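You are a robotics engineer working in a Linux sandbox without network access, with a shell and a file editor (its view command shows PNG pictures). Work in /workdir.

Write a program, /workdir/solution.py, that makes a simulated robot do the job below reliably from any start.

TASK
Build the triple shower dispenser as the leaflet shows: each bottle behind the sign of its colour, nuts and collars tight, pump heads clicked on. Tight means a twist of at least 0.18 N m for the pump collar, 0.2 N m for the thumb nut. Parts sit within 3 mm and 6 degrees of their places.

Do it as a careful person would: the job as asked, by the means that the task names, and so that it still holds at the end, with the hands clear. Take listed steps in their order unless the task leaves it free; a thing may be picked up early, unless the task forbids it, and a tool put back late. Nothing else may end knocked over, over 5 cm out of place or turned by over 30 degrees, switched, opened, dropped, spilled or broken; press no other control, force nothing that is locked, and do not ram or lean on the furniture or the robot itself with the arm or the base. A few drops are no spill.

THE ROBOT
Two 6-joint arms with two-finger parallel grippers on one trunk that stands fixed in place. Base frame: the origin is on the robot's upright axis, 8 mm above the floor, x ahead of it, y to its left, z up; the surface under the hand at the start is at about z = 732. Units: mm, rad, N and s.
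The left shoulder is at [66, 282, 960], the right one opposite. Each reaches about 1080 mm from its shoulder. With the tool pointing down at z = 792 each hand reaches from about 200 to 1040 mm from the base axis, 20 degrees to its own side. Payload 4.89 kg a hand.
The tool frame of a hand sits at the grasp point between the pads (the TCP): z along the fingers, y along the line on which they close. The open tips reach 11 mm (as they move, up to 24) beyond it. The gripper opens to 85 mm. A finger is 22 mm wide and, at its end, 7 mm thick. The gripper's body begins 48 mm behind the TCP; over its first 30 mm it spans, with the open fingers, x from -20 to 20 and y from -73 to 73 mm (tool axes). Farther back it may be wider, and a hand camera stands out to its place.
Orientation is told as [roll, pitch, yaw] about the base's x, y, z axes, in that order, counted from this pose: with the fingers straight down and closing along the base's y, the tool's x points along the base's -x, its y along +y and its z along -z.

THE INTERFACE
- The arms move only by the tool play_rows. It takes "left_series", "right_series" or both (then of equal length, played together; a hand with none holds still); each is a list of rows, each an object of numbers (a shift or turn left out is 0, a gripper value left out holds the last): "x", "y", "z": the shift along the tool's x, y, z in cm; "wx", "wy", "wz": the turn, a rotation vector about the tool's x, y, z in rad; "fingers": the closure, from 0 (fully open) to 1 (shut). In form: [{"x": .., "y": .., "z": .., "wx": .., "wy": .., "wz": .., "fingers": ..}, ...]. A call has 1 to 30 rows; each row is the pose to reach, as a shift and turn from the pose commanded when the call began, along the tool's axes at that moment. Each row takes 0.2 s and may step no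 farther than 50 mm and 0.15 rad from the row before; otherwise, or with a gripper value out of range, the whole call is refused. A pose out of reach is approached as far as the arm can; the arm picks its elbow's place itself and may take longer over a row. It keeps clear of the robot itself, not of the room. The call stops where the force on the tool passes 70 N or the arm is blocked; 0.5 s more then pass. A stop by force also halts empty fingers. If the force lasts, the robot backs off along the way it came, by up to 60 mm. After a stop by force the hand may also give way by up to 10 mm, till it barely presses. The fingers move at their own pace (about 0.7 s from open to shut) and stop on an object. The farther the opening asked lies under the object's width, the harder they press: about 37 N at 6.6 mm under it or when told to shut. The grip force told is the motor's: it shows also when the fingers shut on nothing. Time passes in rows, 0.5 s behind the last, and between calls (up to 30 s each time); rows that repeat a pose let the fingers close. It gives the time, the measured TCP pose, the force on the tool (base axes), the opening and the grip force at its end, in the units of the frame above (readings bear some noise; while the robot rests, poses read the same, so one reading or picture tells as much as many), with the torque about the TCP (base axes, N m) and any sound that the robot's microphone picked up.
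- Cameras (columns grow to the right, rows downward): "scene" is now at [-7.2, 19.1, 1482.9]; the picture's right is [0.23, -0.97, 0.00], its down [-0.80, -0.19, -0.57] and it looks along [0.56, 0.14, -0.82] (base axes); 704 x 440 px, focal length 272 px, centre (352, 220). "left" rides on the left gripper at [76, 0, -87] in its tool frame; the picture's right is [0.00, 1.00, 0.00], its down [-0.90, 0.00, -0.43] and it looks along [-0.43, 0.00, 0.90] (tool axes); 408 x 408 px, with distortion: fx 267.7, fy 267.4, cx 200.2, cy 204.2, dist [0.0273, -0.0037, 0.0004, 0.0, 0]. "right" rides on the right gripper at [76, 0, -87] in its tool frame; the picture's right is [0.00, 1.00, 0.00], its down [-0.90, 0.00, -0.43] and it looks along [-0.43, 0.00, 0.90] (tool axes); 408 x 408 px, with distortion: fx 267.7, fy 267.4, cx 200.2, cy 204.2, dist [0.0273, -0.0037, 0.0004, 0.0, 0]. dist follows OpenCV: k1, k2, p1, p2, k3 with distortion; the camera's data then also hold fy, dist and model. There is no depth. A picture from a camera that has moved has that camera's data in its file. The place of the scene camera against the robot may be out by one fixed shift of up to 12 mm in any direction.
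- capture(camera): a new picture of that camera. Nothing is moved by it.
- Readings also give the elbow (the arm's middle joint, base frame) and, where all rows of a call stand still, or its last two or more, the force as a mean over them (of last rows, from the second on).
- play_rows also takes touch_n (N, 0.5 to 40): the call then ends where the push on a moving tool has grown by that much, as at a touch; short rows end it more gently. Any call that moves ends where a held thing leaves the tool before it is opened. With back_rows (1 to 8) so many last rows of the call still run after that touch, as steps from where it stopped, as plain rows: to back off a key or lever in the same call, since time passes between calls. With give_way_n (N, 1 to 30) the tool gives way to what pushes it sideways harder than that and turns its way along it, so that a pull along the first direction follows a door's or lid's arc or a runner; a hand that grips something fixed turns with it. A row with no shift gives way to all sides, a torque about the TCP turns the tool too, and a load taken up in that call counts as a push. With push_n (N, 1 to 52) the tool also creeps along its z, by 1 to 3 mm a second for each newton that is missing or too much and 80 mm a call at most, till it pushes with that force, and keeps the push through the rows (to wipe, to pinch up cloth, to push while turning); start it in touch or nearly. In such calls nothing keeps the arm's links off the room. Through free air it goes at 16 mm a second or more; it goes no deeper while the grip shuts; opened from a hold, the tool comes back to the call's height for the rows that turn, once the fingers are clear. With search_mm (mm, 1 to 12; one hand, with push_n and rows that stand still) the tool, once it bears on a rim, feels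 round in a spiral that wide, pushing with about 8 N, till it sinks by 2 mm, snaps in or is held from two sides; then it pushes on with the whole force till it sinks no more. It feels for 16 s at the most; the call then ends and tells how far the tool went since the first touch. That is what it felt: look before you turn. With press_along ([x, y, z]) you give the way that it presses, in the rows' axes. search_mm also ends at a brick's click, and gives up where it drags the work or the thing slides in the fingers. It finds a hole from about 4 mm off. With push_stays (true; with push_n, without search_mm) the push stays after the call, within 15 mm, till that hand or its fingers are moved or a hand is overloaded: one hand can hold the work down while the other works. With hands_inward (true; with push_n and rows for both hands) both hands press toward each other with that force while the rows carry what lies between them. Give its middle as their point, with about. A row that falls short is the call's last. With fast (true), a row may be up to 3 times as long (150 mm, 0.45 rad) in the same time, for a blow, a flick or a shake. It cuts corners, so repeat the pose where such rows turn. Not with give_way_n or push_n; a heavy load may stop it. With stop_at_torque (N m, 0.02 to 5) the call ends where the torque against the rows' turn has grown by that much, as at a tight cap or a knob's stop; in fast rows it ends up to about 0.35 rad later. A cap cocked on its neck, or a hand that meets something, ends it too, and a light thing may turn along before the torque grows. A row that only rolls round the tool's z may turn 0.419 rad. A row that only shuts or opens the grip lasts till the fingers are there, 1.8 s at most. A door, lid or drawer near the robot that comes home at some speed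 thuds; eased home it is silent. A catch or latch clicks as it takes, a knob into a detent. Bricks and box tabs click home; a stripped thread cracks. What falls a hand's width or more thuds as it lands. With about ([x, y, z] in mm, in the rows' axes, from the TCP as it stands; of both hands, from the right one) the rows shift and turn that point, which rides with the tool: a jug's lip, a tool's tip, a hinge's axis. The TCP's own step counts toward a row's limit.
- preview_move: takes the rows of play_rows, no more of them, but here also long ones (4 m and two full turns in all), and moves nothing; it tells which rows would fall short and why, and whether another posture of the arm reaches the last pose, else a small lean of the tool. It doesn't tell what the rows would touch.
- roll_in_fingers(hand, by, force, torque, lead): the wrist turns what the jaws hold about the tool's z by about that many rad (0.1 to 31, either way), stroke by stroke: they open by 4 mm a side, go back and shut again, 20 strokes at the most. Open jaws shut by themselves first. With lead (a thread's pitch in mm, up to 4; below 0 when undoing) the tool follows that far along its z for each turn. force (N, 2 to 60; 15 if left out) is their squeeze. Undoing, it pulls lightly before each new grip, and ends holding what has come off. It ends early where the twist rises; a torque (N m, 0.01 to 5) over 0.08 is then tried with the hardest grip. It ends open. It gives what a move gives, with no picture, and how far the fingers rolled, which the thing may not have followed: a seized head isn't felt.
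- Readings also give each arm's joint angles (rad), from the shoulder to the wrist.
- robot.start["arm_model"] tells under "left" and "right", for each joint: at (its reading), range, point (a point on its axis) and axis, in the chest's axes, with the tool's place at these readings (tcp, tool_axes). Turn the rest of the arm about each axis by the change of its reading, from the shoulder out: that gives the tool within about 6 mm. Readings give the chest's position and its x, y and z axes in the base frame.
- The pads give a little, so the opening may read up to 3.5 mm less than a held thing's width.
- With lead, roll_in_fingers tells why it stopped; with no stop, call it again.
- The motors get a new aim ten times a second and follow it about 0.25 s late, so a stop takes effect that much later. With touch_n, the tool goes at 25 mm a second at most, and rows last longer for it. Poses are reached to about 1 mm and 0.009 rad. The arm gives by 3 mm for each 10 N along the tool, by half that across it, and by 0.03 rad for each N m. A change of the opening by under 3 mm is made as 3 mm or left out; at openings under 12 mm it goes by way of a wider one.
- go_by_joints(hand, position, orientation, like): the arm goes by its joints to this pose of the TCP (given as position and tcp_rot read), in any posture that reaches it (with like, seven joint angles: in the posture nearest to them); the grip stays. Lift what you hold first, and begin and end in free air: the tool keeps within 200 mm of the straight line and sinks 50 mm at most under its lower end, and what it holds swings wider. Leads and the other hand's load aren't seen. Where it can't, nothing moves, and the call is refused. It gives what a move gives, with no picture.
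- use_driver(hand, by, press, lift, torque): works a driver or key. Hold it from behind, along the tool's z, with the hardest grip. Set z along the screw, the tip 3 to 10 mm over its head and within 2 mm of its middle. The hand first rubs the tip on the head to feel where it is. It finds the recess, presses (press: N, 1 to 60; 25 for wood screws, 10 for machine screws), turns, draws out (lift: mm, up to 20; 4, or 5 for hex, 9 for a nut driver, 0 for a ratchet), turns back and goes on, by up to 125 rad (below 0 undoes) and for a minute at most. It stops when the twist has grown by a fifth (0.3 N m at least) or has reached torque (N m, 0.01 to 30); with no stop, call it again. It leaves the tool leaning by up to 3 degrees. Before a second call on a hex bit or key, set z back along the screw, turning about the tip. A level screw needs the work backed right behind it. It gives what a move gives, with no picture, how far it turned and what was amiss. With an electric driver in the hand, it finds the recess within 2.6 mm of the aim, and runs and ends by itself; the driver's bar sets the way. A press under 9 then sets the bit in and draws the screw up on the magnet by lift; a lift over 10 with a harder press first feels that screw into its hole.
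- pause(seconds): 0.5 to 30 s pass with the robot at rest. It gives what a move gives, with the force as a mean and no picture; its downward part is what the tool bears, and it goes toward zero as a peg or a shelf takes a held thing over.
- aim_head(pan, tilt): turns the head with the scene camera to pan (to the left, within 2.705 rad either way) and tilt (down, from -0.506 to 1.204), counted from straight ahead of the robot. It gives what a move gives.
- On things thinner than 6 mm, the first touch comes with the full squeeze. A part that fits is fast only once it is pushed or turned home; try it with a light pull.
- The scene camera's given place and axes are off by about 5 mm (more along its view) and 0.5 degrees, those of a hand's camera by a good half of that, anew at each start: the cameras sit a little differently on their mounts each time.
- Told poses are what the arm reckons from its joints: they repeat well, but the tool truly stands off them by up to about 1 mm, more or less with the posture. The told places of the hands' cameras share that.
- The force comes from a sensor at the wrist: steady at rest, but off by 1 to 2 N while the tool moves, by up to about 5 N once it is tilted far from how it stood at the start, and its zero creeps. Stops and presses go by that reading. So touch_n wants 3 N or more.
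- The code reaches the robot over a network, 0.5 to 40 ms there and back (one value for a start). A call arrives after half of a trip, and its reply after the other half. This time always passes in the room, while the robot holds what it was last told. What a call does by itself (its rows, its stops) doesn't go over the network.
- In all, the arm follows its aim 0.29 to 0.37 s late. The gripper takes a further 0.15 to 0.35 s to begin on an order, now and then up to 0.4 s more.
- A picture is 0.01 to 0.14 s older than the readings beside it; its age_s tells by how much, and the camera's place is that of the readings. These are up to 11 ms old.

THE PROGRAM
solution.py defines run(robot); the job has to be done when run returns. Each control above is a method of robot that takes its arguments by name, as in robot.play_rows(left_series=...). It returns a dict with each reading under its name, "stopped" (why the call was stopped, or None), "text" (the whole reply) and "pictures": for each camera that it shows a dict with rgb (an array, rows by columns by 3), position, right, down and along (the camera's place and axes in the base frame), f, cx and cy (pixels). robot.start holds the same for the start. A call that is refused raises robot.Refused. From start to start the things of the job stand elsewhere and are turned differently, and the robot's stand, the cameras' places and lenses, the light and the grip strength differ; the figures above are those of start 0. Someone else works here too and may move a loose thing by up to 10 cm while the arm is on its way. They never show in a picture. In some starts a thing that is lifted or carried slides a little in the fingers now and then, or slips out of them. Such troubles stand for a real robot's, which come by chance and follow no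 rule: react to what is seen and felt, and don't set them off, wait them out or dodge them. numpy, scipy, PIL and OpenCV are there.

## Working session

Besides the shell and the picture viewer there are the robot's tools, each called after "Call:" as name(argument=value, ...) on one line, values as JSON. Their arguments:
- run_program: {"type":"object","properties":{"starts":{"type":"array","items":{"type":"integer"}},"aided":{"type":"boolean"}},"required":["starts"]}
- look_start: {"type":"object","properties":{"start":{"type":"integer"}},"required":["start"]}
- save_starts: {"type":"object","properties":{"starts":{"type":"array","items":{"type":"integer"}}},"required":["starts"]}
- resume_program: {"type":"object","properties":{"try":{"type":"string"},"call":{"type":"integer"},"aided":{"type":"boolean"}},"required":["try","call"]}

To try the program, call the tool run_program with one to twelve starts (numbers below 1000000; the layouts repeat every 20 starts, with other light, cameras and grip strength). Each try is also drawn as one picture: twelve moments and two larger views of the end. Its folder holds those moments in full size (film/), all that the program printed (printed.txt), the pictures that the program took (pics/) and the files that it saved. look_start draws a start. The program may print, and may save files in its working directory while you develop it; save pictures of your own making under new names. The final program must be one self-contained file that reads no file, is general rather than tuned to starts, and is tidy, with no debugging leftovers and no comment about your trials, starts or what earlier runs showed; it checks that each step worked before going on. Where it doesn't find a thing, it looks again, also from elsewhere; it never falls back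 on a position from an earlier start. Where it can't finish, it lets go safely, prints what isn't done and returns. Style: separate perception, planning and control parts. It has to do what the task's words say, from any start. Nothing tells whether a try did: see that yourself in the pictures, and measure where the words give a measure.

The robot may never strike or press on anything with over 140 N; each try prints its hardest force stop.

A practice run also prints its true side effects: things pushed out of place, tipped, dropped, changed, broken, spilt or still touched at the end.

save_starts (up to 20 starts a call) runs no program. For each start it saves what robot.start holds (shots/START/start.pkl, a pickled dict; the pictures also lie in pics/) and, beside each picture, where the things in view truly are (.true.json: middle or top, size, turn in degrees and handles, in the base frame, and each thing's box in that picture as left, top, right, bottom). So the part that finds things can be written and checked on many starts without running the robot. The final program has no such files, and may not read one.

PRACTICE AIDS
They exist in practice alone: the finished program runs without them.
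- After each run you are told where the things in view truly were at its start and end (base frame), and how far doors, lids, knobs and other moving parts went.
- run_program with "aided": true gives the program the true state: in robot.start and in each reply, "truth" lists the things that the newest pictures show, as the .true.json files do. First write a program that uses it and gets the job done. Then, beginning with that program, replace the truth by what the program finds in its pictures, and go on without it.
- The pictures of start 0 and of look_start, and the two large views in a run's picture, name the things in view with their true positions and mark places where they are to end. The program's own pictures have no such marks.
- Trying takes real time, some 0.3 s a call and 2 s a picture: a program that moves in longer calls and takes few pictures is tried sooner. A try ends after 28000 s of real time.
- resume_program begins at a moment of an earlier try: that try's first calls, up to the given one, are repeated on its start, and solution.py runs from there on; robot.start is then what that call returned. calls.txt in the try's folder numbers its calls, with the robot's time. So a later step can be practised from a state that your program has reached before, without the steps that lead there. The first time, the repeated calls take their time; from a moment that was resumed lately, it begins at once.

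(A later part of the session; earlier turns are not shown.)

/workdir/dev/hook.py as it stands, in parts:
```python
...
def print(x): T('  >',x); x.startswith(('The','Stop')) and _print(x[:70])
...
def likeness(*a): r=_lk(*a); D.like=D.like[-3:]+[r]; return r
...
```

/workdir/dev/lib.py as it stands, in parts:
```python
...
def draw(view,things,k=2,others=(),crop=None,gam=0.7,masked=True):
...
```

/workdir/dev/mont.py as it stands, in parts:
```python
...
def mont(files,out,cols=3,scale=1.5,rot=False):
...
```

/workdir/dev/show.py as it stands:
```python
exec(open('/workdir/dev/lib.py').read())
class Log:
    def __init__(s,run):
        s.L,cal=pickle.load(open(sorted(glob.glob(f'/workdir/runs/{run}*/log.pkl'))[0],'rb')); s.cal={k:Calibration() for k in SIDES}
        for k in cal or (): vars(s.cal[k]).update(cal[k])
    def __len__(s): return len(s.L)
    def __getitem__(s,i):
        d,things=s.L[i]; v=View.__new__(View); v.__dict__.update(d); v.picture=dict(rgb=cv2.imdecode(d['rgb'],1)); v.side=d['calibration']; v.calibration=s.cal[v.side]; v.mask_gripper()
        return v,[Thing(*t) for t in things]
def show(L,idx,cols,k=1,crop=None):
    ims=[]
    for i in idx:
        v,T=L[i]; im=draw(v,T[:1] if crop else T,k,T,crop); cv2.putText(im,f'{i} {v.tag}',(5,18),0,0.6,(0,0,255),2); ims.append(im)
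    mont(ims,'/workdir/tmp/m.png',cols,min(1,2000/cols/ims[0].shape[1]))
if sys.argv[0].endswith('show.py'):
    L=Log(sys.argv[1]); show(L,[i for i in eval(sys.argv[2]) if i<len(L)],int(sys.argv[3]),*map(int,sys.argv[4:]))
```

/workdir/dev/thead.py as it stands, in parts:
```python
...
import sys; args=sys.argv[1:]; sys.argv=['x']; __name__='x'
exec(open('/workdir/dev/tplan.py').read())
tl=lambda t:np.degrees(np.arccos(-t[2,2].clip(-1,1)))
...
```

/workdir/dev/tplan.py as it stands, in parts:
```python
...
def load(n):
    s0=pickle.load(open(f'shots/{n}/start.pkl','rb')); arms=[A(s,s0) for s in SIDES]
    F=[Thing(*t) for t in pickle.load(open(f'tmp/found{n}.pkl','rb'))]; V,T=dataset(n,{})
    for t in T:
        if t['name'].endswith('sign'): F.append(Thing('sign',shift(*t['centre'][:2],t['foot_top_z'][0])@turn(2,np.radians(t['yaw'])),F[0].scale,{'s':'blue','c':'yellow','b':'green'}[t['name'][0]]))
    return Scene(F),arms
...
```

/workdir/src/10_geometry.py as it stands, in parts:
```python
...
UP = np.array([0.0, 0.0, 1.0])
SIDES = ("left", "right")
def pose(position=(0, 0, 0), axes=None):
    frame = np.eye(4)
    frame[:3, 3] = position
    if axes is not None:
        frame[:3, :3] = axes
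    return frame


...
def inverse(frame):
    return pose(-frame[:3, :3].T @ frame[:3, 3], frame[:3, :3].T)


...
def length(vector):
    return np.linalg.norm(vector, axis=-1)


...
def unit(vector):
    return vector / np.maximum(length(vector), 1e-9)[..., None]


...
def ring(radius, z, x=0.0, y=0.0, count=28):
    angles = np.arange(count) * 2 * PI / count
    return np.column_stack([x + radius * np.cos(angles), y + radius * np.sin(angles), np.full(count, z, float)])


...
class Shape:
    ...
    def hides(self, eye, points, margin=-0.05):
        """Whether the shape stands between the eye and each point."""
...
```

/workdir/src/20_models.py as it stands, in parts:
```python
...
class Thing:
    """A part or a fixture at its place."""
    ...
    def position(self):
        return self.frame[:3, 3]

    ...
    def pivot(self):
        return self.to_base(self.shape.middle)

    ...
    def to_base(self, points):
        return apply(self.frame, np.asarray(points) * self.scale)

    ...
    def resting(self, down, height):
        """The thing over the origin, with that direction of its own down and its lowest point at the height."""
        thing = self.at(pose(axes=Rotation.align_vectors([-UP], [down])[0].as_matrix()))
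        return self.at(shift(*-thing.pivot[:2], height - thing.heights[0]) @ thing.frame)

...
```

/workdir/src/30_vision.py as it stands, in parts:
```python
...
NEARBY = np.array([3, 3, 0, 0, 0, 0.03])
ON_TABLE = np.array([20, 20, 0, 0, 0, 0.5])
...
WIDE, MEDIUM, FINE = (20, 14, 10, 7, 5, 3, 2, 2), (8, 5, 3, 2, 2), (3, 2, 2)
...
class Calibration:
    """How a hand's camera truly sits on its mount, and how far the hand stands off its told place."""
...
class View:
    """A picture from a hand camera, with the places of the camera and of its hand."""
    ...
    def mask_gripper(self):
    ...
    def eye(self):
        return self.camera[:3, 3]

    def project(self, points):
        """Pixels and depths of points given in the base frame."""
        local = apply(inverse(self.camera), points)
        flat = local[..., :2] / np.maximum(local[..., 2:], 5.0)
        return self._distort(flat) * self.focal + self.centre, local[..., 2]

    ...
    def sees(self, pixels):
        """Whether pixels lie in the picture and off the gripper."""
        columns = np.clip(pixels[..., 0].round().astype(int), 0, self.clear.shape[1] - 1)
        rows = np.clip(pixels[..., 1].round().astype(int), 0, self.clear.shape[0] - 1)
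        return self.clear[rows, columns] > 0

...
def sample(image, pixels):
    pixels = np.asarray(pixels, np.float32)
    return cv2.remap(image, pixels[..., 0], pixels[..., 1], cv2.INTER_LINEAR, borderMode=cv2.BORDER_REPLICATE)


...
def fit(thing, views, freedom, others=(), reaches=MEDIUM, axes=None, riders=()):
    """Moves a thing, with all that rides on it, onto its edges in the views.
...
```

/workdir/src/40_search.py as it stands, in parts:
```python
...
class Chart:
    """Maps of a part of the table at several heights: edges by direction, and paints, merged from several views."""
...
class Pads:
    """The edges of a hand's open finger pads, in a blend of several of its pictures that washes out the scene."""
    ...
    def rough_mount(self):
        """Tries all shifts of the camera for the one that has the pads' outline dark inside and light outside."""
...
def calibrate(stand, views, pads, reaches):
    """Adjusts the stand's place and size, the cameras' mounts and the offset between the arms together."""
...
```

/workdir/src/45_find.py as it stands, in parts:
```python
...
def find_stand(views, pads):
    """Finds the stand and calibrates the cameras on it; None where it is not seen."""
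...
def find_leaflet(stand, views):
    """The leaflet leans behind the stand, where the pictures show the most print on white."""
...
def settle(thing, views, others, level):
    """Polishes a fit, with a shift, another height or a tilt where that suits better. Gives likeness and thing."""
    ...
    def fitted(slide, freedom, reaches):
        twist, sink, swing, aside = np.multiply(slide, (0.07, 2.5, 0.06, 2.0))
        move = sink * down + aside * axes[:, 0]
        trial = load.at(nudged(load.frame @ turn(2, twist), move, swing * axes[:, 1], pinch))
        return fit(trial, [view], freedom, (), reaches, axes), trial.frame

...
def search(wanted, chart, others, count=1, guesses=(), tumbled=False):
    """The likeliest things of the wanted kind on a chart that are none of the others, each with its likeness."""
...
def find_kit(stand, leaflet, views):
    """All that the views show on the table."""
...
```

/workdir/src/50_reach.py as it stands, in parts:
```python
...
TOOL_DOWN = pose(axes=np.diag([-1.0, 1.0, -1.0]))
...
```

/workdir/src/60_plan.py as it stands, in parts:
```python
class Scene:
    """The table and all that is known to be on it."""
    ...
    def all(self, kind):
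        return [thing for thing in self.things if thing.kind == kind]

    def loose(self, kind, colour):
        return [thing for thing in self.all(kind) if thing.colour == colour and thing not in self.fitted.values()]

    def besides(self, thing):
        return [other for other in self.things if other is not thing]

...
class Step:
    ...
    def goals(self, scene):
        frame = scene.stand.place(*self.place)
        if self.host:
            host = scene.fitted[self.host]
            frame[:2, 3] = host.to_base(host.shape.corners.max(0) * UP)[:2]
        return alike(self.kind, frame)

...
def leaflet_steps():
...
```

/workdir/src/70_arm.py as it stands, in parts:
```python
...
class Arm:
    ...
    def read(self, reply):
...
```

```bash
cd /workdir && cat src/30_vision.py; sed -n 1,75p src/20_models.py
```

```text
# =============================================================================
# PERCEPTION: the models' edges are matched with edges in the hand cameras' pictures
# =============================================================================
NEARBY = np.array([3, 3, 0, 0, 0, 0.03])
ON_TABLE = np.array([20, 20, 0, 0, 0, 0.5])
UPRIGHT = np.array([20, 20, 10, 0, 0, 0.5])
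ANY_WAY = np.array([20, 20, 10, 0.3, 0.3, 0.5])
WIDE, MEDIUM, FINE = (20, 14, 10, 7, 5, 3, 2, 2), (8, 5, 3, 2, 2), (3, 2, 2)
PAINTS = ("dark", "blue", "green", "yellow", "wood", "pale")


class Calibration:
    """How a hand's camera truly sits on its mount, and how far the hand stands off its told place."""

    def __init__(self):
        self.mount, self.offset = np.eye(4), np.eye(4)


class View:
    """A picture from a hand camera, with the places of the camera and of its hand."""

    def __init__(self, picture, told_tool, opening, calibration):
        self.picture, self.told_tool, self.opening, self.calibration = picture, told_tool, opening, calibration
        axes = np.column_stack([picture[key] for key in ("right", "down", "along")])
        self.told = pose(picture["position"], Rotation.from_matrix(axes).as_matrix())
        self.focal = np.array([picture["f"], picture.get("fy", picture["f"])])
        self.centre = np.array([picture["cx"], picture["cy"]])
        self.distortion = np.array(picture.get("dist", np.zeros(5)), float)
        self.mask_gripper()

    def mask_gripper(self):
        self.clear = np.zeros(self.rgb.shape[:2], np.uint8)
        self.clear[3:-3, 3:-3] = 1
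        for corners in fingers_and_palm(self.opening):
            outline = cv2.convexHull(self.project(apply(self.tool, corners))[0].round().astype(np.int32))
            cv2.fillConvexPoly(self.clear, outline, 0)
            cv2.polylines(self.clear, [outline], True, 0, 5)
        black = np.median(self.rgb[self.clear == 0], axis=0) + 3
        self.white = black / black.mean() * np.percentile(self.rgb[self.clear > 0].mean(1), 80)

    @property
    def rgb(self):
        return np.asarray(self.picture["rgb"], np.float32)

    @property
    def camera(self):
        return self.calibration.offset @ self.told @ self.calibration.mount

    @property
    def tool(self):
        return self.calibration.offset @ self.told_tool

    @property
    def eye(self):
        return self.camera[:3, 3]

    def project(self, points):
        """Pixels and depths of points given in the base frame."""
        local = apply(inverse(self.camera), points)
        flat = local[..., :2] / np.maximum(local[..., 2:], 5.0)
        return self._distort(flat) * self.focal + self.centre, local[..., 2]

    def _distort(self, flat):
        k1, k2, p1, p2, k3 = self.distortion
        x, y = flat[..., 0], flat[..., 1]
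        r2 = np.minimum(x * x + y * y, 2.0)
        radial = 1 + r2 * (k1 + r2 * (k2 + r2 * k3))
        return np.stack([x * radial + 2 * p1 * x * y + p2 * (r2 + 2 * x * x),
                         y * radial + p1 * (r2 + 2 * y * y) + 2 * p2 * x * y], -1)

    def sees(self, pixels):
        """Whether pixels lie in the picture and off the gripper."""
        columns = np.clip(pixels[..., 0].round().astype(int), 0, self.clear.shape[1] - 1)
        rows = np.clip(pixels[..., 1].round().astype(int), 0, self.clear.shape[0] - 1)
        return self.clear[rows, columns] > 0

    def tones(self):
        """The picture with its hues smoothed and strengthened."""
        grey = self.rgb.mean(2, keepdims=True)
        return grey + 2.6 * cv2.GaussianBlur(self.rgb - grey, (0, 0), 0.8)

    def paints(self):
        """How well each pixel suits each paint, from 0 to 255. The gripper gives the white balance."""
        red, green, blue = np.moveaxis(np.log((cv2.GaussianBlur(self.rgb, (0, 0), 0.7) + 3) / self.white), -1, 0)
        warm, gold, light = red - green, green - blue, (red + green + blue) / 3
        grey = ramp(np.hypot(warm, gold), 0.42, 0.27)
        paints = (grey * ramp(light, -0.3, -0.6),
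                  ramp(warm + gold, -0.2, -0.4) * ramp(gold, 0, -0.1),
                  ramp(warm, -0.15, -0.3) * ramp(gold, -0.05, 0.1),
                  ramp(2 * gold - warm, 0.4, 0.7) * ramp(warm, -0.15, -0.05),
                  ramp(warm + gold, 0.25, 0.45) * ramp(warm, 0.02, 0.12),
                  grey * ramp(light, -0.9, -0.55))
        return {name: (255 * paint).astype(np.uint8) for name, paint in zip(PAINTS, paints)}

    def painted(self, paint, pixels):
        return sample(self.paints[paint], pixels) / np.float32(255)


def ramp(value, zero, one):
    return np.clip((value - zero) / (one - zero), 0, 1)


def sample(image, pixels):
    pixels = np.asarray(pixels, np.float32)
    return cv2.remap(image, pixels[..., 0], pixels[..., 1], cv2.INTER_LINEAR, borderMode=cv2.BORDER_REPLICATE)


class Outline:
    """The edge points of a thing that one view shows."""

    def __init__(self, thing, view, others=(), masked=True):
        shape, eye = thing.shape, thing.to_local(view.eye)
        sight = eye - shape.points
        front_a, front_b = (sight * shape.normal_a).sum(1) > 0, (sight * shape.normal_b).sum(1) > 0
        index = np.flatnonzero((front_a != front_b) | (shape.sharp & front_a))
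        points = thing.to_base(shape.points[index])
        pixels, depth = view.project(points)
        keep = (depth > 20) & (view.sees(pixels) if masked else True)
        if keep.any():
            keep[keep] = ~shape.hides(eye, shape.points[index[keep]])
        for other in others:
            if other is not thing and keep.any():
                keep[keep] = ~other.hides(view.eye, points[keep])
        index, points, pixels, depth = index[keep], points[keep], pixels[keep], depth[keep]
        axes = thing.frame[:3, :3]
        along = view.project(points + 0.5 * shape.tangents[index] @ axes.T)[0] - pixels
        normals = unit(along)[:, ::-1] * (1, -1)
        outward = view.project(points + 0.5 * (shape.normal_a + shape.normal_b)[index] @ axes.T)[0] - pixels
        self.normals = normals * np.where((normals * outward).sum(1) < 0, -1, 1)[:, None]
        self.index, self.points, self.pixels, self.depth = index, points, pixels, depth
        self.thing, self.view, self.rim = thing, view, (front_a != front_b)[index]
        self.sizes = 2 * length(along) * shape.sizes[index] * thing.scale

    def gradients(self):
        """How many pixels each point moves along its normal for a shift of 1 mm along each base axis."""
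        flat = (self.pixels - self.view.centre) / self.view.focal
        local = np.column_stack([self.normals, -(self.normals * flat).sum(1)])
        return (local * self.view.focal[0] / self.depth[:, None]) @ self.view.camera[:3, :3].T

    def match(self, reach):
        """For each point the best edge within reach: its offset (pixels), its strength, how well its paints suit."""
        if not len(self.points):
            return np.zeros((3, 0))
        steps = np.arange(-np.ceil(2 * reach) - 5, np.ceil(2 * reach) + 6) / 2
        line = self.pixels[:, None] + steps[:, None] * self.normals[:, None]
        aside = (self.normals[:, ::-1] * (1, -1))[:, None]
        tones = sum(sample(self.view.tones, line[:, 2:-2] + way * aside) for way in (-1.8, 0, 1.8)) / 3
        strength = length(tones[:, 4:] - tones[:, :-4]) / np.sqrt(3)
        before, here, after = strength[:, :-2], strength[:, 1:-1], strength[:, 2:]
        steps = steps[5:-5]
        worth = np.sqrt(here) * np.exp(-0.7 * (steps / reach) ** 2) * ((here >= before) & (here > after))
        suits = np.ones_like(worth)
        if reach > 3:
            paint = self.view.painted(self.thing.paint, line)
            suits = 0.12 + 0.88 * self.rim[:, None] * paint[:, :-10] * (1 - 0.8 * paint[:, 10:])
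        worth = worth * suits
        best = np.arange(len(worth)), worth.argmax(1)
        bend = np.maximum(2 * here[best] - before[best] - after[best], 1e-6)
        offsets = steps[best[1]] + np.clip(0.25 * (after[best] - before[best]) / bend, -0.25, 0.25)
        return offsets, here[best] * (worth[best] > 0), suits[best]

    def evidence(self, reach):
        """The offsets to the picture's edges, with a robust weight for each."""
        offsets, strength, suits = self.match(reach)
        trust = suits * strength ** 2 / (strength ** 2 + 10.0 ** 2) / (1 + (offsets / (0.38 * reach)) ** 2)
        return offsets, trust * self.sizes * np.where(self.rim, 1.0, 0.5)


def fit(thing, views, freedom, others=(), reaches=MEDIUM, axes=None, riders=()):
    """Moves a thing, with all that rides on it, onto its edges in the views.

    The freedom tells how far it may be off, in mm and rad, along and about the given axes (else the base's).
    """
    axes = np.eye(3) if axes is None else axes
    freedom, moved = np.asarray(freedom, float), np.zeros(6)
    for reach in reaches:
        normal, pull = np.eye(6), -moved
        pivot = thing.pivot
        for view, member in itertools.product(views, (thing, *riders)):
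            outline = Outline(member, view, others)
            offsets, weights = outline.evidence(reach)
            gradients = outline.gradients()
            rows = np.hstack([gradients @ axes, np.cross(outline.points - pivot, gradients) @ axes]) * freedom
            normal = normal + 0.5 * rows.T @ (rows * weights[:, None])
            pull = pull + 0.5 * rows.T @ (weights * offsets)
        step = np.linalg.solve(normal, pull)
        moved = moved + step
        move, spin = (step * freedom).reshape(2, 3) @ axes.T
        if SYMMETRY.get(thing.kind) == ANY_TURN:
            spin = spin - thing.frame[:3, 2] * (thing.frame[:3, 2] @ spin)
        for member in (thing, *riders):
            member.frame = nudged(member.frame, move, spin, pivot)
    return agreement(thing, views, others, riders)


def agreement(thing, views, others=(), riders=()):
    """The share of a thing's visible outline that lies on edges in the pictures."""
    found, total = 0.0, 10.0
    for view, member in itertools.product(views, (thing, *riders)):
        outline = Outline(member, view, others)
        offsets, strength, _ = outline.match(2.5)
        sizes = outline.sizes * np.where(outline.rim, 1.0, 0.3)
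        spread = np.hypot(0.8, 0.4 * view.focal[0] / outline.depth)
        found += sizes @ (np.clip(strength / 6 - 0.3, 0, 1) * np.exp(-0.5 * (offsets / spread) ** 2))
        total += sizes.sum()
    return found / total


# =============================================================================
# MODELS: the kit's parts at their nominal size (the true size is measured), and the gripper
# =============================================================================
# The stand's frame lies on the table under its middle; its front, with the signs, is toward -y.
PLATE, PITCH, ROW_Y, TRAY_Y, SIGN_Y = 10.0, 66.0, 34.0, -26.2, -62.0
POST_X, POST_SHOULDER, POST_TOP = 122.0, 103.0, 123.5
FENCE_TOP, SLOT_TOP, POCKET_TOP = 11.5, 18.2, 33.1
BOTTLE_TOP, BAR_TOP, FLANGE, INSERT_TOP, PEG_HEIGHT = 118.0, 5.0, 100.7, 134.0, 12.0
COLOUR_ORDER = ("blue", "yellow", "green")


def shaft(rim, floor):
    """The space under and just over an opening."""
    return np.vstack([rim + 25 * UP, rim * (1, 1, 0) + floor * UP])


def tray_shape():
    body = np.vstack([rectangle(99.7, 15.9, 20, rounding=5), rectangle(99, 15, 0, rounding=5)])
    rim = rectangle(96.9, 13.1, 20, rounding=2)
    return Shape([body], [(rim, 1)], hollows=[shaft(rim, 2.5)])


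def stand_shape():
    solids = [block(140, 71.8, 0, 8.2), block(103.8, 18.8, 7, FENCE_TOP, y=TRAY_Y)]
    marks = [(rectangle(102.2, 17.3, FENCE_TOP, y=TRAY_Y), 1)]
    for x in (-PITCH, 0, PITCH):
        solids += [block(30, 30, 7, POCKET_TOP, x, ROW_Y), block(28.6, 5.6, 7, SLOT_TOP, x, SIGN_Y)]
        marks += [(rectangle(26.7, 26.7, POCKET_TOP, x, ROW_Y), 1), (rectangle(26.1, 3.1, SLOT_TOP, x, SIGN_Y), 1)]
    for x in (-POST_X, POST_X):
        solids += [lathe((7.25, 7), (7.25, POST_SHOULDER), x=x, y=ROW_Y),
                   lathe((3.6, POST_SHOULDER - 1), (3.6, POST_TOP), x=x, y=ROW_Y)]
    return Shape(solids, marks, 3.0, [shaft(rim, PLATE) for rim, _ in marks])


def bottle_shape():
    body = [rectangle(half, half, z, rounding=rounding) for half, z, rounding in
            ((22.5, 0, 5.8), (24.7, 2.2, 8), (24.7, 84, 8), (22.9, 87.1, 6.5), (19.5, 88.5, 2))]
    return Shape([np.vstack(body), lathe((12.3, 87), (12.3, BOTTLE_TOP - 0.2))], [(ring(9.2, BOTTLE_TOP - 0.2), 1)])


def bar_shape():
    holes = [(15.1, x) for x in (-PITCH, 0, PITCH)] + [(4.7, x) for x in (-POST_X, POST_X)]
    return Shape([block(137.9, 21.7, 0, BAR_TOP)],
                 [(ring(radius, z, x), sign) for radius, x in holes for z, sign in ((BAR_TOP, 1), (0, -1))])


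SHAPES = {
    "stand": stand_shape(),
    "bottle": bottle_shape(),
    "bar": bar_shape(),
    "tray": tray_shape(),
    "sign": Shape([block(24.9, 2, 0, 28)], step=1.0),
    "nut": Shape([lathe((13, 5), (13, 16)), lathe((8, 0), (8, 6))], [(ring(4.15, 16), 1), (ring(4.15, 0), -1)], 1.0),
    "collar": Shape([lathe((15.9, 0), (15.9, 17))], [(ring(7.85, 17), 1), (ring(13, 0), -1)], 1.0),
    "insert": Shape([lathe((12.05, FLANGE), (12.05, FLANGE + 2)), lathe((7.65, FLANGE + 1), (7.65, 116)),
                     lathe((3.95, 115), (3.95, INSERT_TOP)), lathe((2.3, 64), (7, 73), (7, FLANGE + 1)),
                     lathe((2.3, 0), (2.3, 65))], step=1.5),
    "head": Shape([lathe((11.8, 15.5), (11.8, 22.5), (10.8, 23.5)), lathe((9.2, 0), (9.2, 17)),
                   rod((0, -8, 18.4), (0, -46.4, 18.4), 3.1), rod((0, -44.9, 18.9), (0, -51, 11.6), 3.1)], step=1.0),
    "rack": Shape([block(89, 17, 97.7, 109.2), block(89, 32, 0, 5.8), *(block(4, 17, 5, 99, x) for x in (-85, 85))]),
    "holder": Shape([block(100, 20, 0, 5.8), block(100, 3.2, 4, 15, y=5.9), block(100, 3.2, 4, 15, y=-5.9)]),
    "board": Shape([block(86, 32, 0, 10)]),
    "pegs": Shape([lathe((4, 10), (4, 10 + PEG_HEIGHT), x=x, y=y) for x in (-60, 0, 60) for y in (-11, 11)]),
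    "trestle": Shape([block(99, 6, 0, 5), block(5, 32, 0, 15, -99), block(5, 32, 0, 15, 99)]),
    "leaflet": Shape([np.vstack([rectangle(212, 2, 0), rectangle(212, 2, 272, y=140)])], step=8.0),
}

PAINT_OF = {"stand": "dark", "collar": "dark", "head": "dark", "pads": "dark", "nut": "yellow",
            "rack": "wood", "holder": "wood", "board": "wood", "trestle": "wood",
            "tray": "pale", "bar": "pale", "insert": "pale", "leaflet": "pale"}
# In how many turns about its own axis a part looks the same.
ANY_TURN = 24
SYMMETRY = {"tray": 2, "sign": 2, "bottle": 4, "bar": 2, "head": 1,
            "nut": ANY_TURN, "insert": ANY_TURN, "collar": ANY_TURN}
# The fixtures in which parts wait, with their places there.
```

```bash
cd /workdir && cat > dev/frompics.py <<'E'
"rebuild views + scene of a plain (non-hook) run from its pics"
import sys; args=sys.argv[1:]; sys.argv=['x']; __name__='x'
exec(open('/workdir/dev/tplan.py').read())
def _cam(d): return pose(d['position'],Rotation.from_matrix(np.column_stack([d[k] for k in ('right','down','along')])).as_matrix())
_d=json.load(open('/workdir/start0/pics/000_left.json')); CAM=inverse(pose([661.3,310.5,1028.9])@TOOL_DOWN)@_cam(_d)
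class Pics:
    def __init__(s,run):
        s.run=run; s.cal={k:Calibration() for k in SIDES}
        s.files={int(f.split('/')[-1].split('_')[0]):f for f in glob.glob(f'/workdir/runs/{run}/pics/*.json') if not f.split('/')[-1].startswith('000')}
        s.nums=sorted(s.files); c=f'/workdir/tmp/{run}.pkl'
        if not os.path.exists(c):
            V=[s[n] for n in s.nums[:18]]; left,right,close=V[:4],V[4:8],[V[8:13],V[13:]]; views=left+right; pads=[Pads(left),Pads(right)]
            for p in pads: p.rough_mount()
            for v in views: v.mask_gripper()
            stand=find_stand(views,pads); close=[[s[n] for n in s.nums[a:a+5]] for a in (8,13)]
            calibrate(stand,views+close[0]+close[1],[Pads(left+close[1]),Pads(right+close[0])],(5,4,3,3,2,2,1.5,1.5))
            T=find_kit(stand,find_leaflet(stand,views+close[0]+close[1]),views)
            pickle.dump(([(t.kind,t.frame,t.scale,t.colour) for t in T],{k:vars(v) for k,v in s.cal.items()}),open(c,'wb'))
        T,cal=pickle.load(open(c,'rb')); s.T=T
        for k in cal: vars(s.cal[k]).update(cal[k])
    def __getitem__(s,n):
        f=s.files[n]; d=json.load(open(f)); d['rgb']=cv2.imread(f[:-4]+'png')[...,::-1]; side=f.split('_')[-1][:-5]
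        v=View(d,_cam(d)@inverse(CAM),85.0,s.cal[side]); v.tag=str(n); return v
    def range(s,a,b): return [s[n] for n in s.nums if a<=n<=b]
    def scene(s,step):
        sc=Scene([Thing(*t) for t in s.T]); st=leaflet_steps(); si=[str(x) for x in st].index(step)
        for x in st[:si]:
            L=sc.loose(x.kind,x.colour); p=L[0] if L else Thing(x.kind,np.eye(4),sc.stand.scale,x.colour)
            if not L: sc.things.append(p)
            p.frame=x.goals(sc)[0]; sc.fitted[x]=p
        return sc,st[si]
def say(t): return f'{t.pivot.round(1)} up {t.frame[2,2]:.3f}'
E
cat > tmp/t403.py <<'E'
exec(open('/workdir/dev/frompics.py').read())
P=Pics('064_start403'); sc,step=P.scene('left collar')
print([(t.kind,t.position.round()) for t in sc.things if t not in sc.fitted.values()], sc.level)
part=min(sc.all('collar'),key=lambda t:length(t.position[:2]-(585,-149))); sc.things=sc.besides(part)
for a,b in ((910,917),(941,947),(999,1005),(1029,1036),(1088,1094)):
    V=P.range(a,b); ch=Chart(V,sc.level,np.array((690,-60))-180,np.array((690,-60))+180,2.0)
    for tum in (False,True):
        print(a,tum,[(round(s,2),say(t)) for s,t in search(part,ch,sc.things,2,[],tum)])
    best=search(part,ch,sc.things,1)[0][1]
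    for down in (-UP,UP):
        t=part.resting(down,sc.level); t.frame[:2,3]=best.pivot[:2]; fit(t,V,ON_TABLE,sc.things); print('   ',say(t),round(likeness(t,V,sc.things),2),[round(likeness(t,[v],sc.things),2) for v in V])
for a,b in ((921,925),(981,985),(1011,1015),(1070,1074)):
    V=P.range(a,b)
    for down in (-UP,UP):
        t=part.resting(down,sc.level); t.frame[:2,3]=best.pivot[:2]; fit(t,V,ON_TABLE,sc.things); s,u=settle(t,V,sc.things,sc.level)
        print('sight',a,say(t),round(likeness(t,V,sc.things),2),[round(likeness(t,[v],sc.things),2) for v in V],'->',round(s,2),say(u))
mont([draw(v,[t],4,sc.things,50) for v in P.range(921,925)+P.range(941,947)+P.range(981,985)+P.range(1015,1015)],'/workdir/tmp/m.png',4,1)
E
time python3 tmp/t403.py
```

```text
[('stand', array([552.,  89., 741.])), ('leaflet', array([748.,  98., 741.])), ('rack', array([ 664., -197.,  741.])), ('holder', array([387., 383., 741.])), ('collar', array([ 584., -149.,  739.])), ('collar', array([ 565., -220.,  739.])), ('collar', array([ 505., -215.,  740.])), ('head', array([ 421., -267.,  750.])), ('head', array([ 438., -188.,  750.])), ('head', array([ 439., -132.,  750.])), ('board', array([ 427., -187.,  741.])), ('trestle', array([351., 140., 741.]))] 741.0019166656592
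910 False [(np.float64(0.73), '[688.8 -69.7 748.8] up -1.000')]
910 True [(np.float64(0.77), '[688.9 -69.7 748.7] up 1.000')]
    [688.8 -69.7 749. ] up 1.000 0.75 [np.float64(0.64), np.float64(0.67), np.float64(0.77)]
    [688.7 -69.7 749. ] up -1.000 0.77 [np.float64(0.71), np.float64(0.69), np.float64(0.77)]
941 False [(np.float64(0.72), '[689.5 -69.7 749. ] up 1.000')]
941 True [(np.float64(0.65), '[689.5 -69.5 748.9] up 0.993')]
    [689.5 -69.7 749. ] up 1.000 0.7 [np.float64(0.75), np.float64(0.67), np.float64(0.57)]
    [689.4 -69.6 749. ] up -1.000 0.67 [np.float64(0.75), np.float64(0.6), np.float64(0.58)]
999 False [(np.float64(0.78), '[689.4 -69.7 749. ] up 1.000')]
999 True [(np.float64(0.67), '[689.5 -69.8 748.7] up 0.999')]
    [689.4 -69.7 749. ] up 1.000 0.76 [np.float64(0.74), np.float64(0.69), np.float64(0.74)]
    [689.4 -69.7 749. ] up -1.000 0.77 [np.float64(0.76), np.float64(0.69), np.float64(0.75)]
1029 False [(np.float64(0.72), '[689.3 -69.9 749. ] up 1.000')]
1029 True [(np.float64(0.62), '[689.6 -69.8 747.9] up 0.997')]
    [689.3 -69.9 749. ] up 1.000 0.7 [np.float64(0.68), np.float64(0.7), np.float64(0.63)]
    [689.3 -69.9 749. ] up -1.000 0.69 [np.float64(0.68), np.float64(0.65), np.float64(0.63)]
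1088 False [(np.float64(0.79), '[689.5 -69.6 749. ] up 1.000')]
1088 True [(np.float64(0.75), '[689.6 -69.6 748.3] up 1.000'), (np.float64(0.7), '[611.8  42.  784.5] up -0.079')]
    [689.4 -69.6 749. ] up 1.000 0.77 [np.float64(0.73), np.float64(0.74), np.float64(0.73)]
    [689.4 -69.6 749. ] up -1.000 0.77 [np.float64(0.74), np.float64(0.73), np.float64(0.74)]
sight 921 [689.2 -69.5 749. ] up 1.000 0.79 [np.float64(0.75), np.float64(0.77)] -> 0.79 [689.2 -69.5 749. ] up 1.000
sight 921 [689.2 -69.5 749. ] up -1.000 0.78 [np.float64(0.76), np.float64(0.76)] -> 0.81 [689.2 -69.5 749. ] up 1.000
sight 981 [689.1 -69.8 749. ] up 1.000 0.77 [np.float64(0.7), np.float64(0.77)] -> 0.81 [689.3 -69.8 748.2] up -1.000
sight 981 [689.  -69.8 749. ] up -1.000 0.8 [np.float64(0.72), np.float64(0.81)] -> 0.81 [689.3 -69.8 748.2] up -1.000
sight 1011 [689.8 -69.6 749. ] up 1.000 0.76 [np.float64(0.7), np.float64(0.76)] -> 0.83 [689.5 -69.8 748.2] up -1.000
sight 1011 [689.8 -69.5 749. ] up -1.000 0.8 [np.float64(0.74), np.float64(0.81)] -> 0.83 [689.5 -69.8 748.2] up -1.000
sight 1070 [688.9 -69.7 749. ] up 1.000 0.76 [np.float64(0.71), np.float64(0.76)] -> 0.82 [689.1 -69.5 748.2] up -1.000
sight 1070 [688.8 -69.7 749. ] up -1.000 0.8 [np.float64(0.72), np.float64(0.81)] -> 0.82 [689.1 -69.5 748.2] up -1.000
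real	1m46.027s
user	1m45.737s
sys	0m0.167s
```

View /workdir/tmp/m.png

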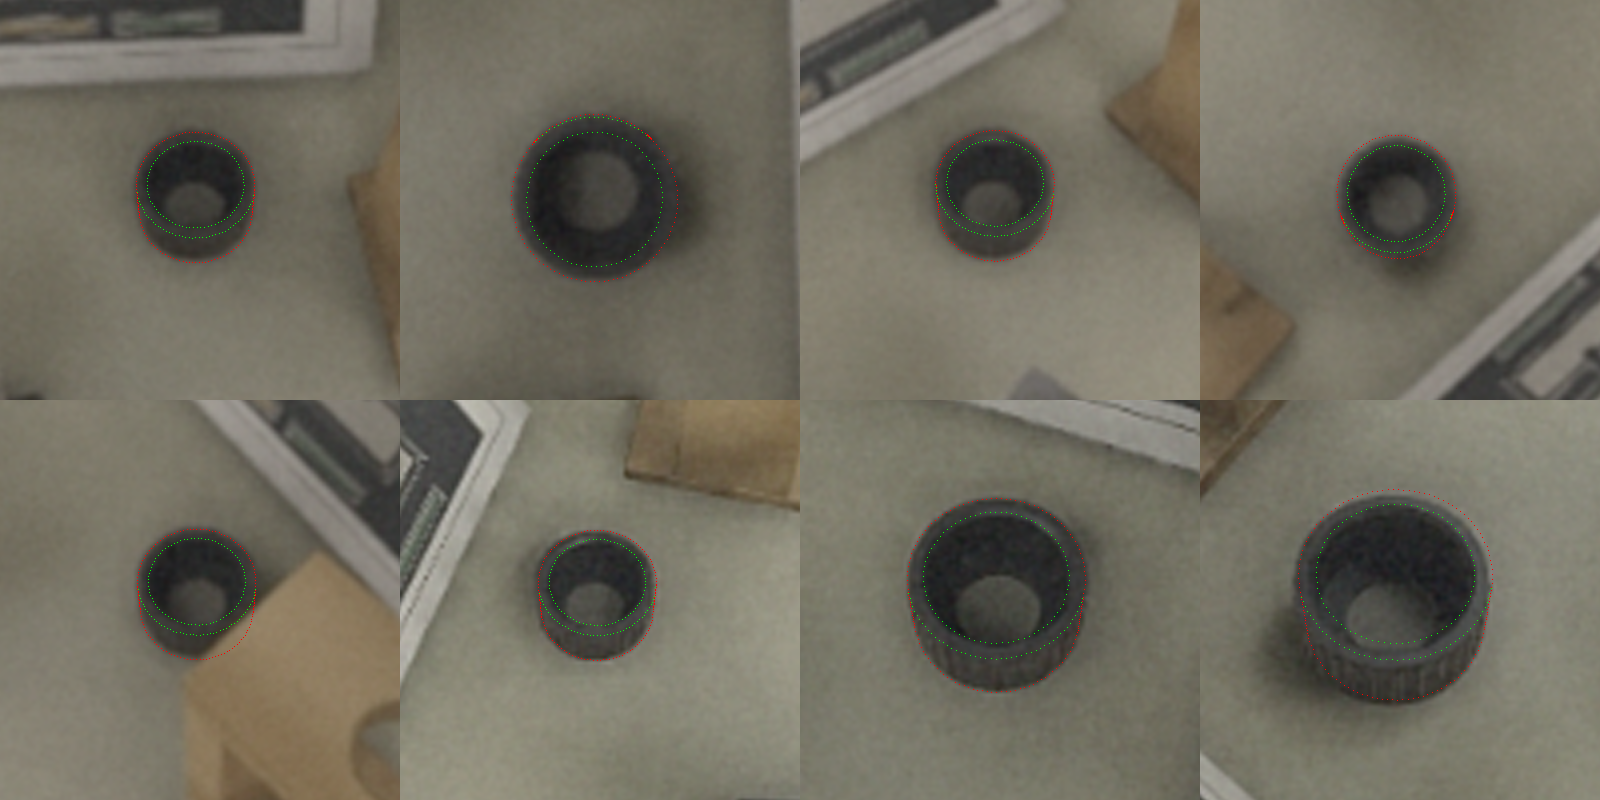

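```bash
cd /workdir && grep -n -A4 "^def ring" src/10_geometry.py; cat > tmp/tflip.py <<'E'
exec(open('/workdir/dev/frompics.py').read()); exec(open('/workdir/dev/show.py').read().split('\n',1)[1])
def feat(c,v):
    top=17*(c.frame[2,2]>0)
    px=v.project(c.to_base([ring(r,top,count=48) for r in (5.5,10.4,14.2)]))[0]
    if not v.sees(px).all(): return None
    a,b,d=np.log(sample(v.rgb,px).mean(2)+3)
    return np.median(b)-np.percentile(a,15), np.percentile(d,25)-np.median(b), length(v.eye-c.pivot), unit(v.eye-c.pivot)[2]
P=Pics('064_start403'); sc,step=P.scene('left collar')
F=[]
for v in P.range(899,1123):
    t=sc.all('collar')[0].resting(UP,sc.level); t.frame[:2,3]=689.3,-69.7
    if length(v.eye-t.pivot)<600 and fit(t,[v],NEARBY,sc.things,FINE)>0.6 and feat(t,v) and not any(o.hides(v.eye,t.pivot[None]).any() for o in sc.things): F.append(feat(t,v))
print('down'); print(np.array(sorted(F,key=lambda f:f[2])))
for run in sorted(glob.glob('/workdir/runs/063_*'))+sorted(glob.glob('/workdir/runs/060_*'))[:5]:
    L=Log(run.split('/')[-1]); F=[]
    for i in range(len(L)):
        d,T=L.L[i]
        if not T: continue
        level=[t for t in T if t[0]=='stand'][0][1][2,3]
        C=[t for t in T if t[0]=='collar' and t[1][2,3]<level+20 and length(t[1][:3,3]-d['told'][:3,3])<330]
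        if not C or d['opening']<80: continue
        v,T=L[i]
        for c in C:
            c=Thing(*c); O=[t for t in T if t.kind!='collar']
            if feat(c,v) and fit(c,[v],NEARBY,O,FINE)>0.6 and feat(c,v) and not any(o.hides(v.eye,c.pivot[None]).any() for o in O): F.append((*feat(c,v),c.frame[2,2]))
    F=np.array(F); D=F[:,0]-F[:,1]; print(run[-12:],len(F),'A',np.percentile(F[:,0],(0,10,50)),'B',np.percentile(F[:,1],(50,90,100)),'A-B',np.percentile(D,(0,10,50)),'worst',F[D.argmin()])
E
time python3 tmp/tflip.py
```

```text
89:def ring(radius, z, x=0.0, y=0.0, count=28):
90-    angles = np.arange(count) * 2 * PI / count
91-    return np.column_stack([x + radius * np.cos(angles), y + radius * np.sin(angles), np.full(count, z, float)])
92-
93-
down
[[  0.2    0.61 170.76   0.89]
 [  0.1    0.4  178.02   0.9 ]
 [  0.03   0.45 185.57   0.91]
 [ -0.26   0.36 199.41   0.99]
 [ -0.04   0.28 235.31   0.99]
 [  0.05   0.49 273.46   0.91]
 [ -0.05   0.32 274.55   0.99]
 [  0.23   0.57 274.64   0.9 ]
 [  0.01   0.44 274.75   0.9 ]
 [  0.19   0.51 274.76   0.9 ]
 [  0.05   0.4  274.78   0.9 ]
 [  0.09   0.37 275.05   0.9 ]
 [  0.04   0.42 275.12   0.9 ]
 [  0.01   0.41 275.3    0.9 ]
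 [  0.18   0.38 275.51   0.9 ]
 [  0.06   0.45 275.61   0.9 ]
 [  0.06   0.34 275.68   0.9 ]
 [  0.09   0.42 276.29   0.9 ]
 [  0.03   0.39 276.49   0.9 ]
 [  0.     0.37 276.84   0.9 ]
 [  0.16   0.43 292.54   0.73]
 [ -0.02   0.39 439.1    0.91]
 [  0.12   0.4  448.21   0.89]
 [  0.04   0.4  456.43   0.88]
 [ -0.32   0.3  471.99   1.  ]
 [ -0.32   0.32 474.29   0.99]
 [  0.2    0.43 474.31   0.84]
 [  0.1    0.46 476.38   0.84]
 [ -0.08   0.33 485.19   0.97]
 [  0.15   0.38 488.5    0.82]
 [  0.1    0.45 490.34   0.81]
 [  0.11   0.37 507.36   0.93]
 [  0.2    0.46 531.6    0.89]
 [  0.08   0.4  541.28   0.74]
 [  0.27   0.42 541.51   0.74]
 [ -0.01   0.42 544.19   0.87]
 [  0.31   0.32 563.75   0.84]
 [  0.25   0.38 565.35   0.83]
 [  0.31   0.4  574.5    0.82]]
063_start307 21 A [0.54 0.59 0.74] B [-0.04 -0.02 -0.01] A-B [0.57 0.6  0.75] worst [  0.54  -0.02 162.38   0.89   1.  ]
063_start308 28 A [0.31 0.59 0.84] B [-0.04 -0.03 -0.  ] A-B [0.35 0.62 0.87] worst [  0.31  -0.04 185.14   0.91   1.  ]
063_start309 28 A [0.14 0.47 0.81] B [-0.04 -0.02 -0.01] A-B [0.18 0.5  0.85] worst [  0.14  -0.04 268.49   0.95   1.  ]
063_start310 22 A [0.55 0.65 1.07] B [-0.04 -0.02 -0.02] A-B [0.57 0.68 1.1 ] worst [  0.55  -0.02 159.79   0.89   1.  ]
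063_start311 25 A [0.04 0.54 0.94] B [-0.04 -0.02 -0.01] A-B [0.07 0.57 0.97] worst [  0.04  -0.03 231.92   0.92   1.  ]
063_start312 18 A [0.31 0.47 0.69] B [-0.03 -0.01 -0.01] A-B [0.34 0.48 0.72] worst [  0.31  -0.02 182.05   0.95   1.  ]
063_start313 28 A [0.57 0.64 1.12] B [-0.04 -0.02 -0.01] A-B [0.6  0.67 1.15] worst [  0.58  -0.01 162.4    0.88   1.  ]
063_start315 22 A [0.5  0.57 0.85] B [-0.03 -0.02  0.01] A-B [0.52 0.6  0.89] worst [  0.5   -0.02 167.48   0.89   1.  ]
063_start316 20 A [0.53 0.59 0.94] B [-0.03 -0.01 -0.  ] A-B [0.55 0.6  0.96] worst [  0.53  -0.02 166.37   0.89   1.  ]
060_start238 25 A [0.46 0.53 0.94] B [-0.04 -0.02 -0.01] A-B [0.49 0.55 0.98] worst [  0.46  -0.03 211.36   0.96   1.  ]
060_start239 36 A [0.16 0.52 0.86] B [-0.03 -0.02 -0.  ] A-B [0.2  0.53 0.9 ] worst [  0.16  -0.05 288.53   0.94   1.  ]
060_start240 25 A [0.3  0.5  0.79] B [-0.03  0.    0.01] A-B [0.33 0.5  0.83] worst [  0.3   -0.03 219.13   0.96   1.  ]
060_start243 19 A [0.39 0.57 0.96] B [-0.03 -0.02 -0.01] A-B [0.41 0.59 1.01] worst [  0.39  -0.02 225.23   0.93   1.  ]
060_start244 7 A [0.5  0.55 0.85] B [-0.04 -0.02 -0.02] A-B [0.53 0.59 0.89] worst [  0.5   -0.03 313.48   0.93   1.  ]
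real	0m11.705s
user	0m11.092s
sys	0m0.163s
```

```bash
cd /workdir && for r in runs/0{47,49,50,60,61,62,63,64}_*; do n=$(grep -c . $r/printed.txt); if [ $n -gt 1 ]; then echo "== $r"; grep -v "^T \|^#" $r/printed.txt | grep ": " | sed 's/the //g; s/ out of fingers//' | uniq -c | cut -c4-90 | head -9; fi; done | head -150
```

```text
== runs/064_start400
   2 yellow sign: yellow sign slipped
   3 left nut: nut slipped
== runs/064_start402
   1 middle collar: collar is not where it was
== runs/064_start403
   1 tray: fingers met something on way to tray
   1 left nut: nut slipped
   1 left collar: collar slipped
   4 left collar: collar lies otherwise than it seemed
   2 left collar: fingers met something on way to collar
   1 left collar: no grasp takes collar to its place
   2 left collar: collar lies otherwise than it seemed
   2 left collar: fingers met something on way to collar
   1 Stopped: left collar could not be put in place. Not done: left collar, middle coll
== runs/064_start404
   2 tray: tray slipped
   1 right nut: nut slipped
  11 right nut: nut was not found
   1 Stopped: right nut could not be put in place. Not done: right nut, left insert, mi
== runs/064_start406
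   1 left nut: nut is not where it was
== runs/064_start414
   1 tray: tray is not where it was
== runs/064_start417
   1 right collar: fingers did not close on collar
```

```bash
cd /workdir && cat dev/sum.sh; for r in runs/0{38,47,49,50,60,61,62,63}_*; do echo -n "$(basename $r): "; grep -a -E "^[a-z ]+: (the|no|there) " $r/trace.txt | sed 's/the //g; s/ out of fingers//; s/ than it seemed//; s/ on way to.*//; s/^[a-z ]*: //' | uniq -c | awk '{$1=$1};1' | tr '\n' ';' | cut -c1-330; echo; done | grep -v ": $" | grep .
```

```text
#!/bin/bash
# dev/sum.sh RUNPREFIX : troubles per run
for d in /workdir/runs/$1*; do echo "## $(basename $d) $(grep END $d/trace.txt)"; grep -E '^  > ' $d/trace.txt | cut -c5-${W:-90} | uniq -c | sed 's/  */ /g;s/ 1 / /;s/the //g' | tr '\n' ';' | cut -c1-${N:-900}; echo; done
```

```bash
cd /workdir && for p in 038 047 049 050 060 061 062 063; do N=600 dev/sum.sh $p; done | sed 's/ out of fingers//g; s/ than it seemed//g; s/ on way to [a-z ]*//g; s/The dispenser is built.;//; s/[a-z ]*: //g; s/ END.*//' | tr '\n' ' ' | sed 's/## /\n/g' | grep ';' | cut -c1-260
```

```text
038_start147 collar is not where it was;   
038_start153 tray is not where it was;   
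038_start154 blue bottle slipped;yellow bottle slipped;   
038_start155 head does not go in;stand is not where it was;head does not go in;stand is not where it was;green sign does not go in; 7fingers did not close on green sign;   
038_start158 fingers met something;blue bottle lies otherwise;yellow bottle slipped;head slipped;   
047_start200 yellow bottle slipped;   
047_start205 insert slipped;   
047_start215 blue bottle slipped;head sticks on its peg;   
047_start218 yellow sign slipped;   
047_start219 collar is not where it was;   
047_start235 nut slipped;head sticks on its peg;head did not click; 5fingers met something; 6peg board was not found; Sright head could not be put in place. Nright head.;  
049_start226 collar slipped;   
049_start228 fingers did not close on collar;   
049_start230 tray slipped;fingers did not close on nut;   
049_start232 insert lies otherwise;   
050_start234 head slipped; Sright head could not be put in place. Nright head.;  
050_start237 green sign slipped;insert slipped; 11fingers met something; Smiddle insert could not be put in place. Nmiddle insert, right i;  
050_start245 tray is not where it was;fingers met something;   
050_start255 head sticks on its peg;   
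050_start261 tray slipped;   
060_start238 fingers did not close on yellow sign;   
060_start239 nut is not where it was;   
060_start240 green bottle slipped;nut is not where it was;   
060_start244 no grasp takes blue sign to its place;yellow sign is not where it was;bar slipped; 3no grasp takes bar to its place;bar is not where it was;bar lies otherwise; 4no grasp takes bar to its place; 2bar is not where it was; Sbar could not be put in pl
060_start257 collar slipped;   
061_start244 fingers did not close on bar;  
062_start237 fingers did not close on insert;insert lies otherwise; 3insert is not where it was;  
063_start307 fingers did not close on nut;   
063_start308 yellow sign slipped;bar slipped;nut slipped;   
063_start309 blue sign slipped;   
063_start311 collar is not where it was;   
063_start312 tray is not where it was;insert lies otherwise;   
063_start313 green bottle does not go in;   
063_start315 head sticks on its peg;   
```

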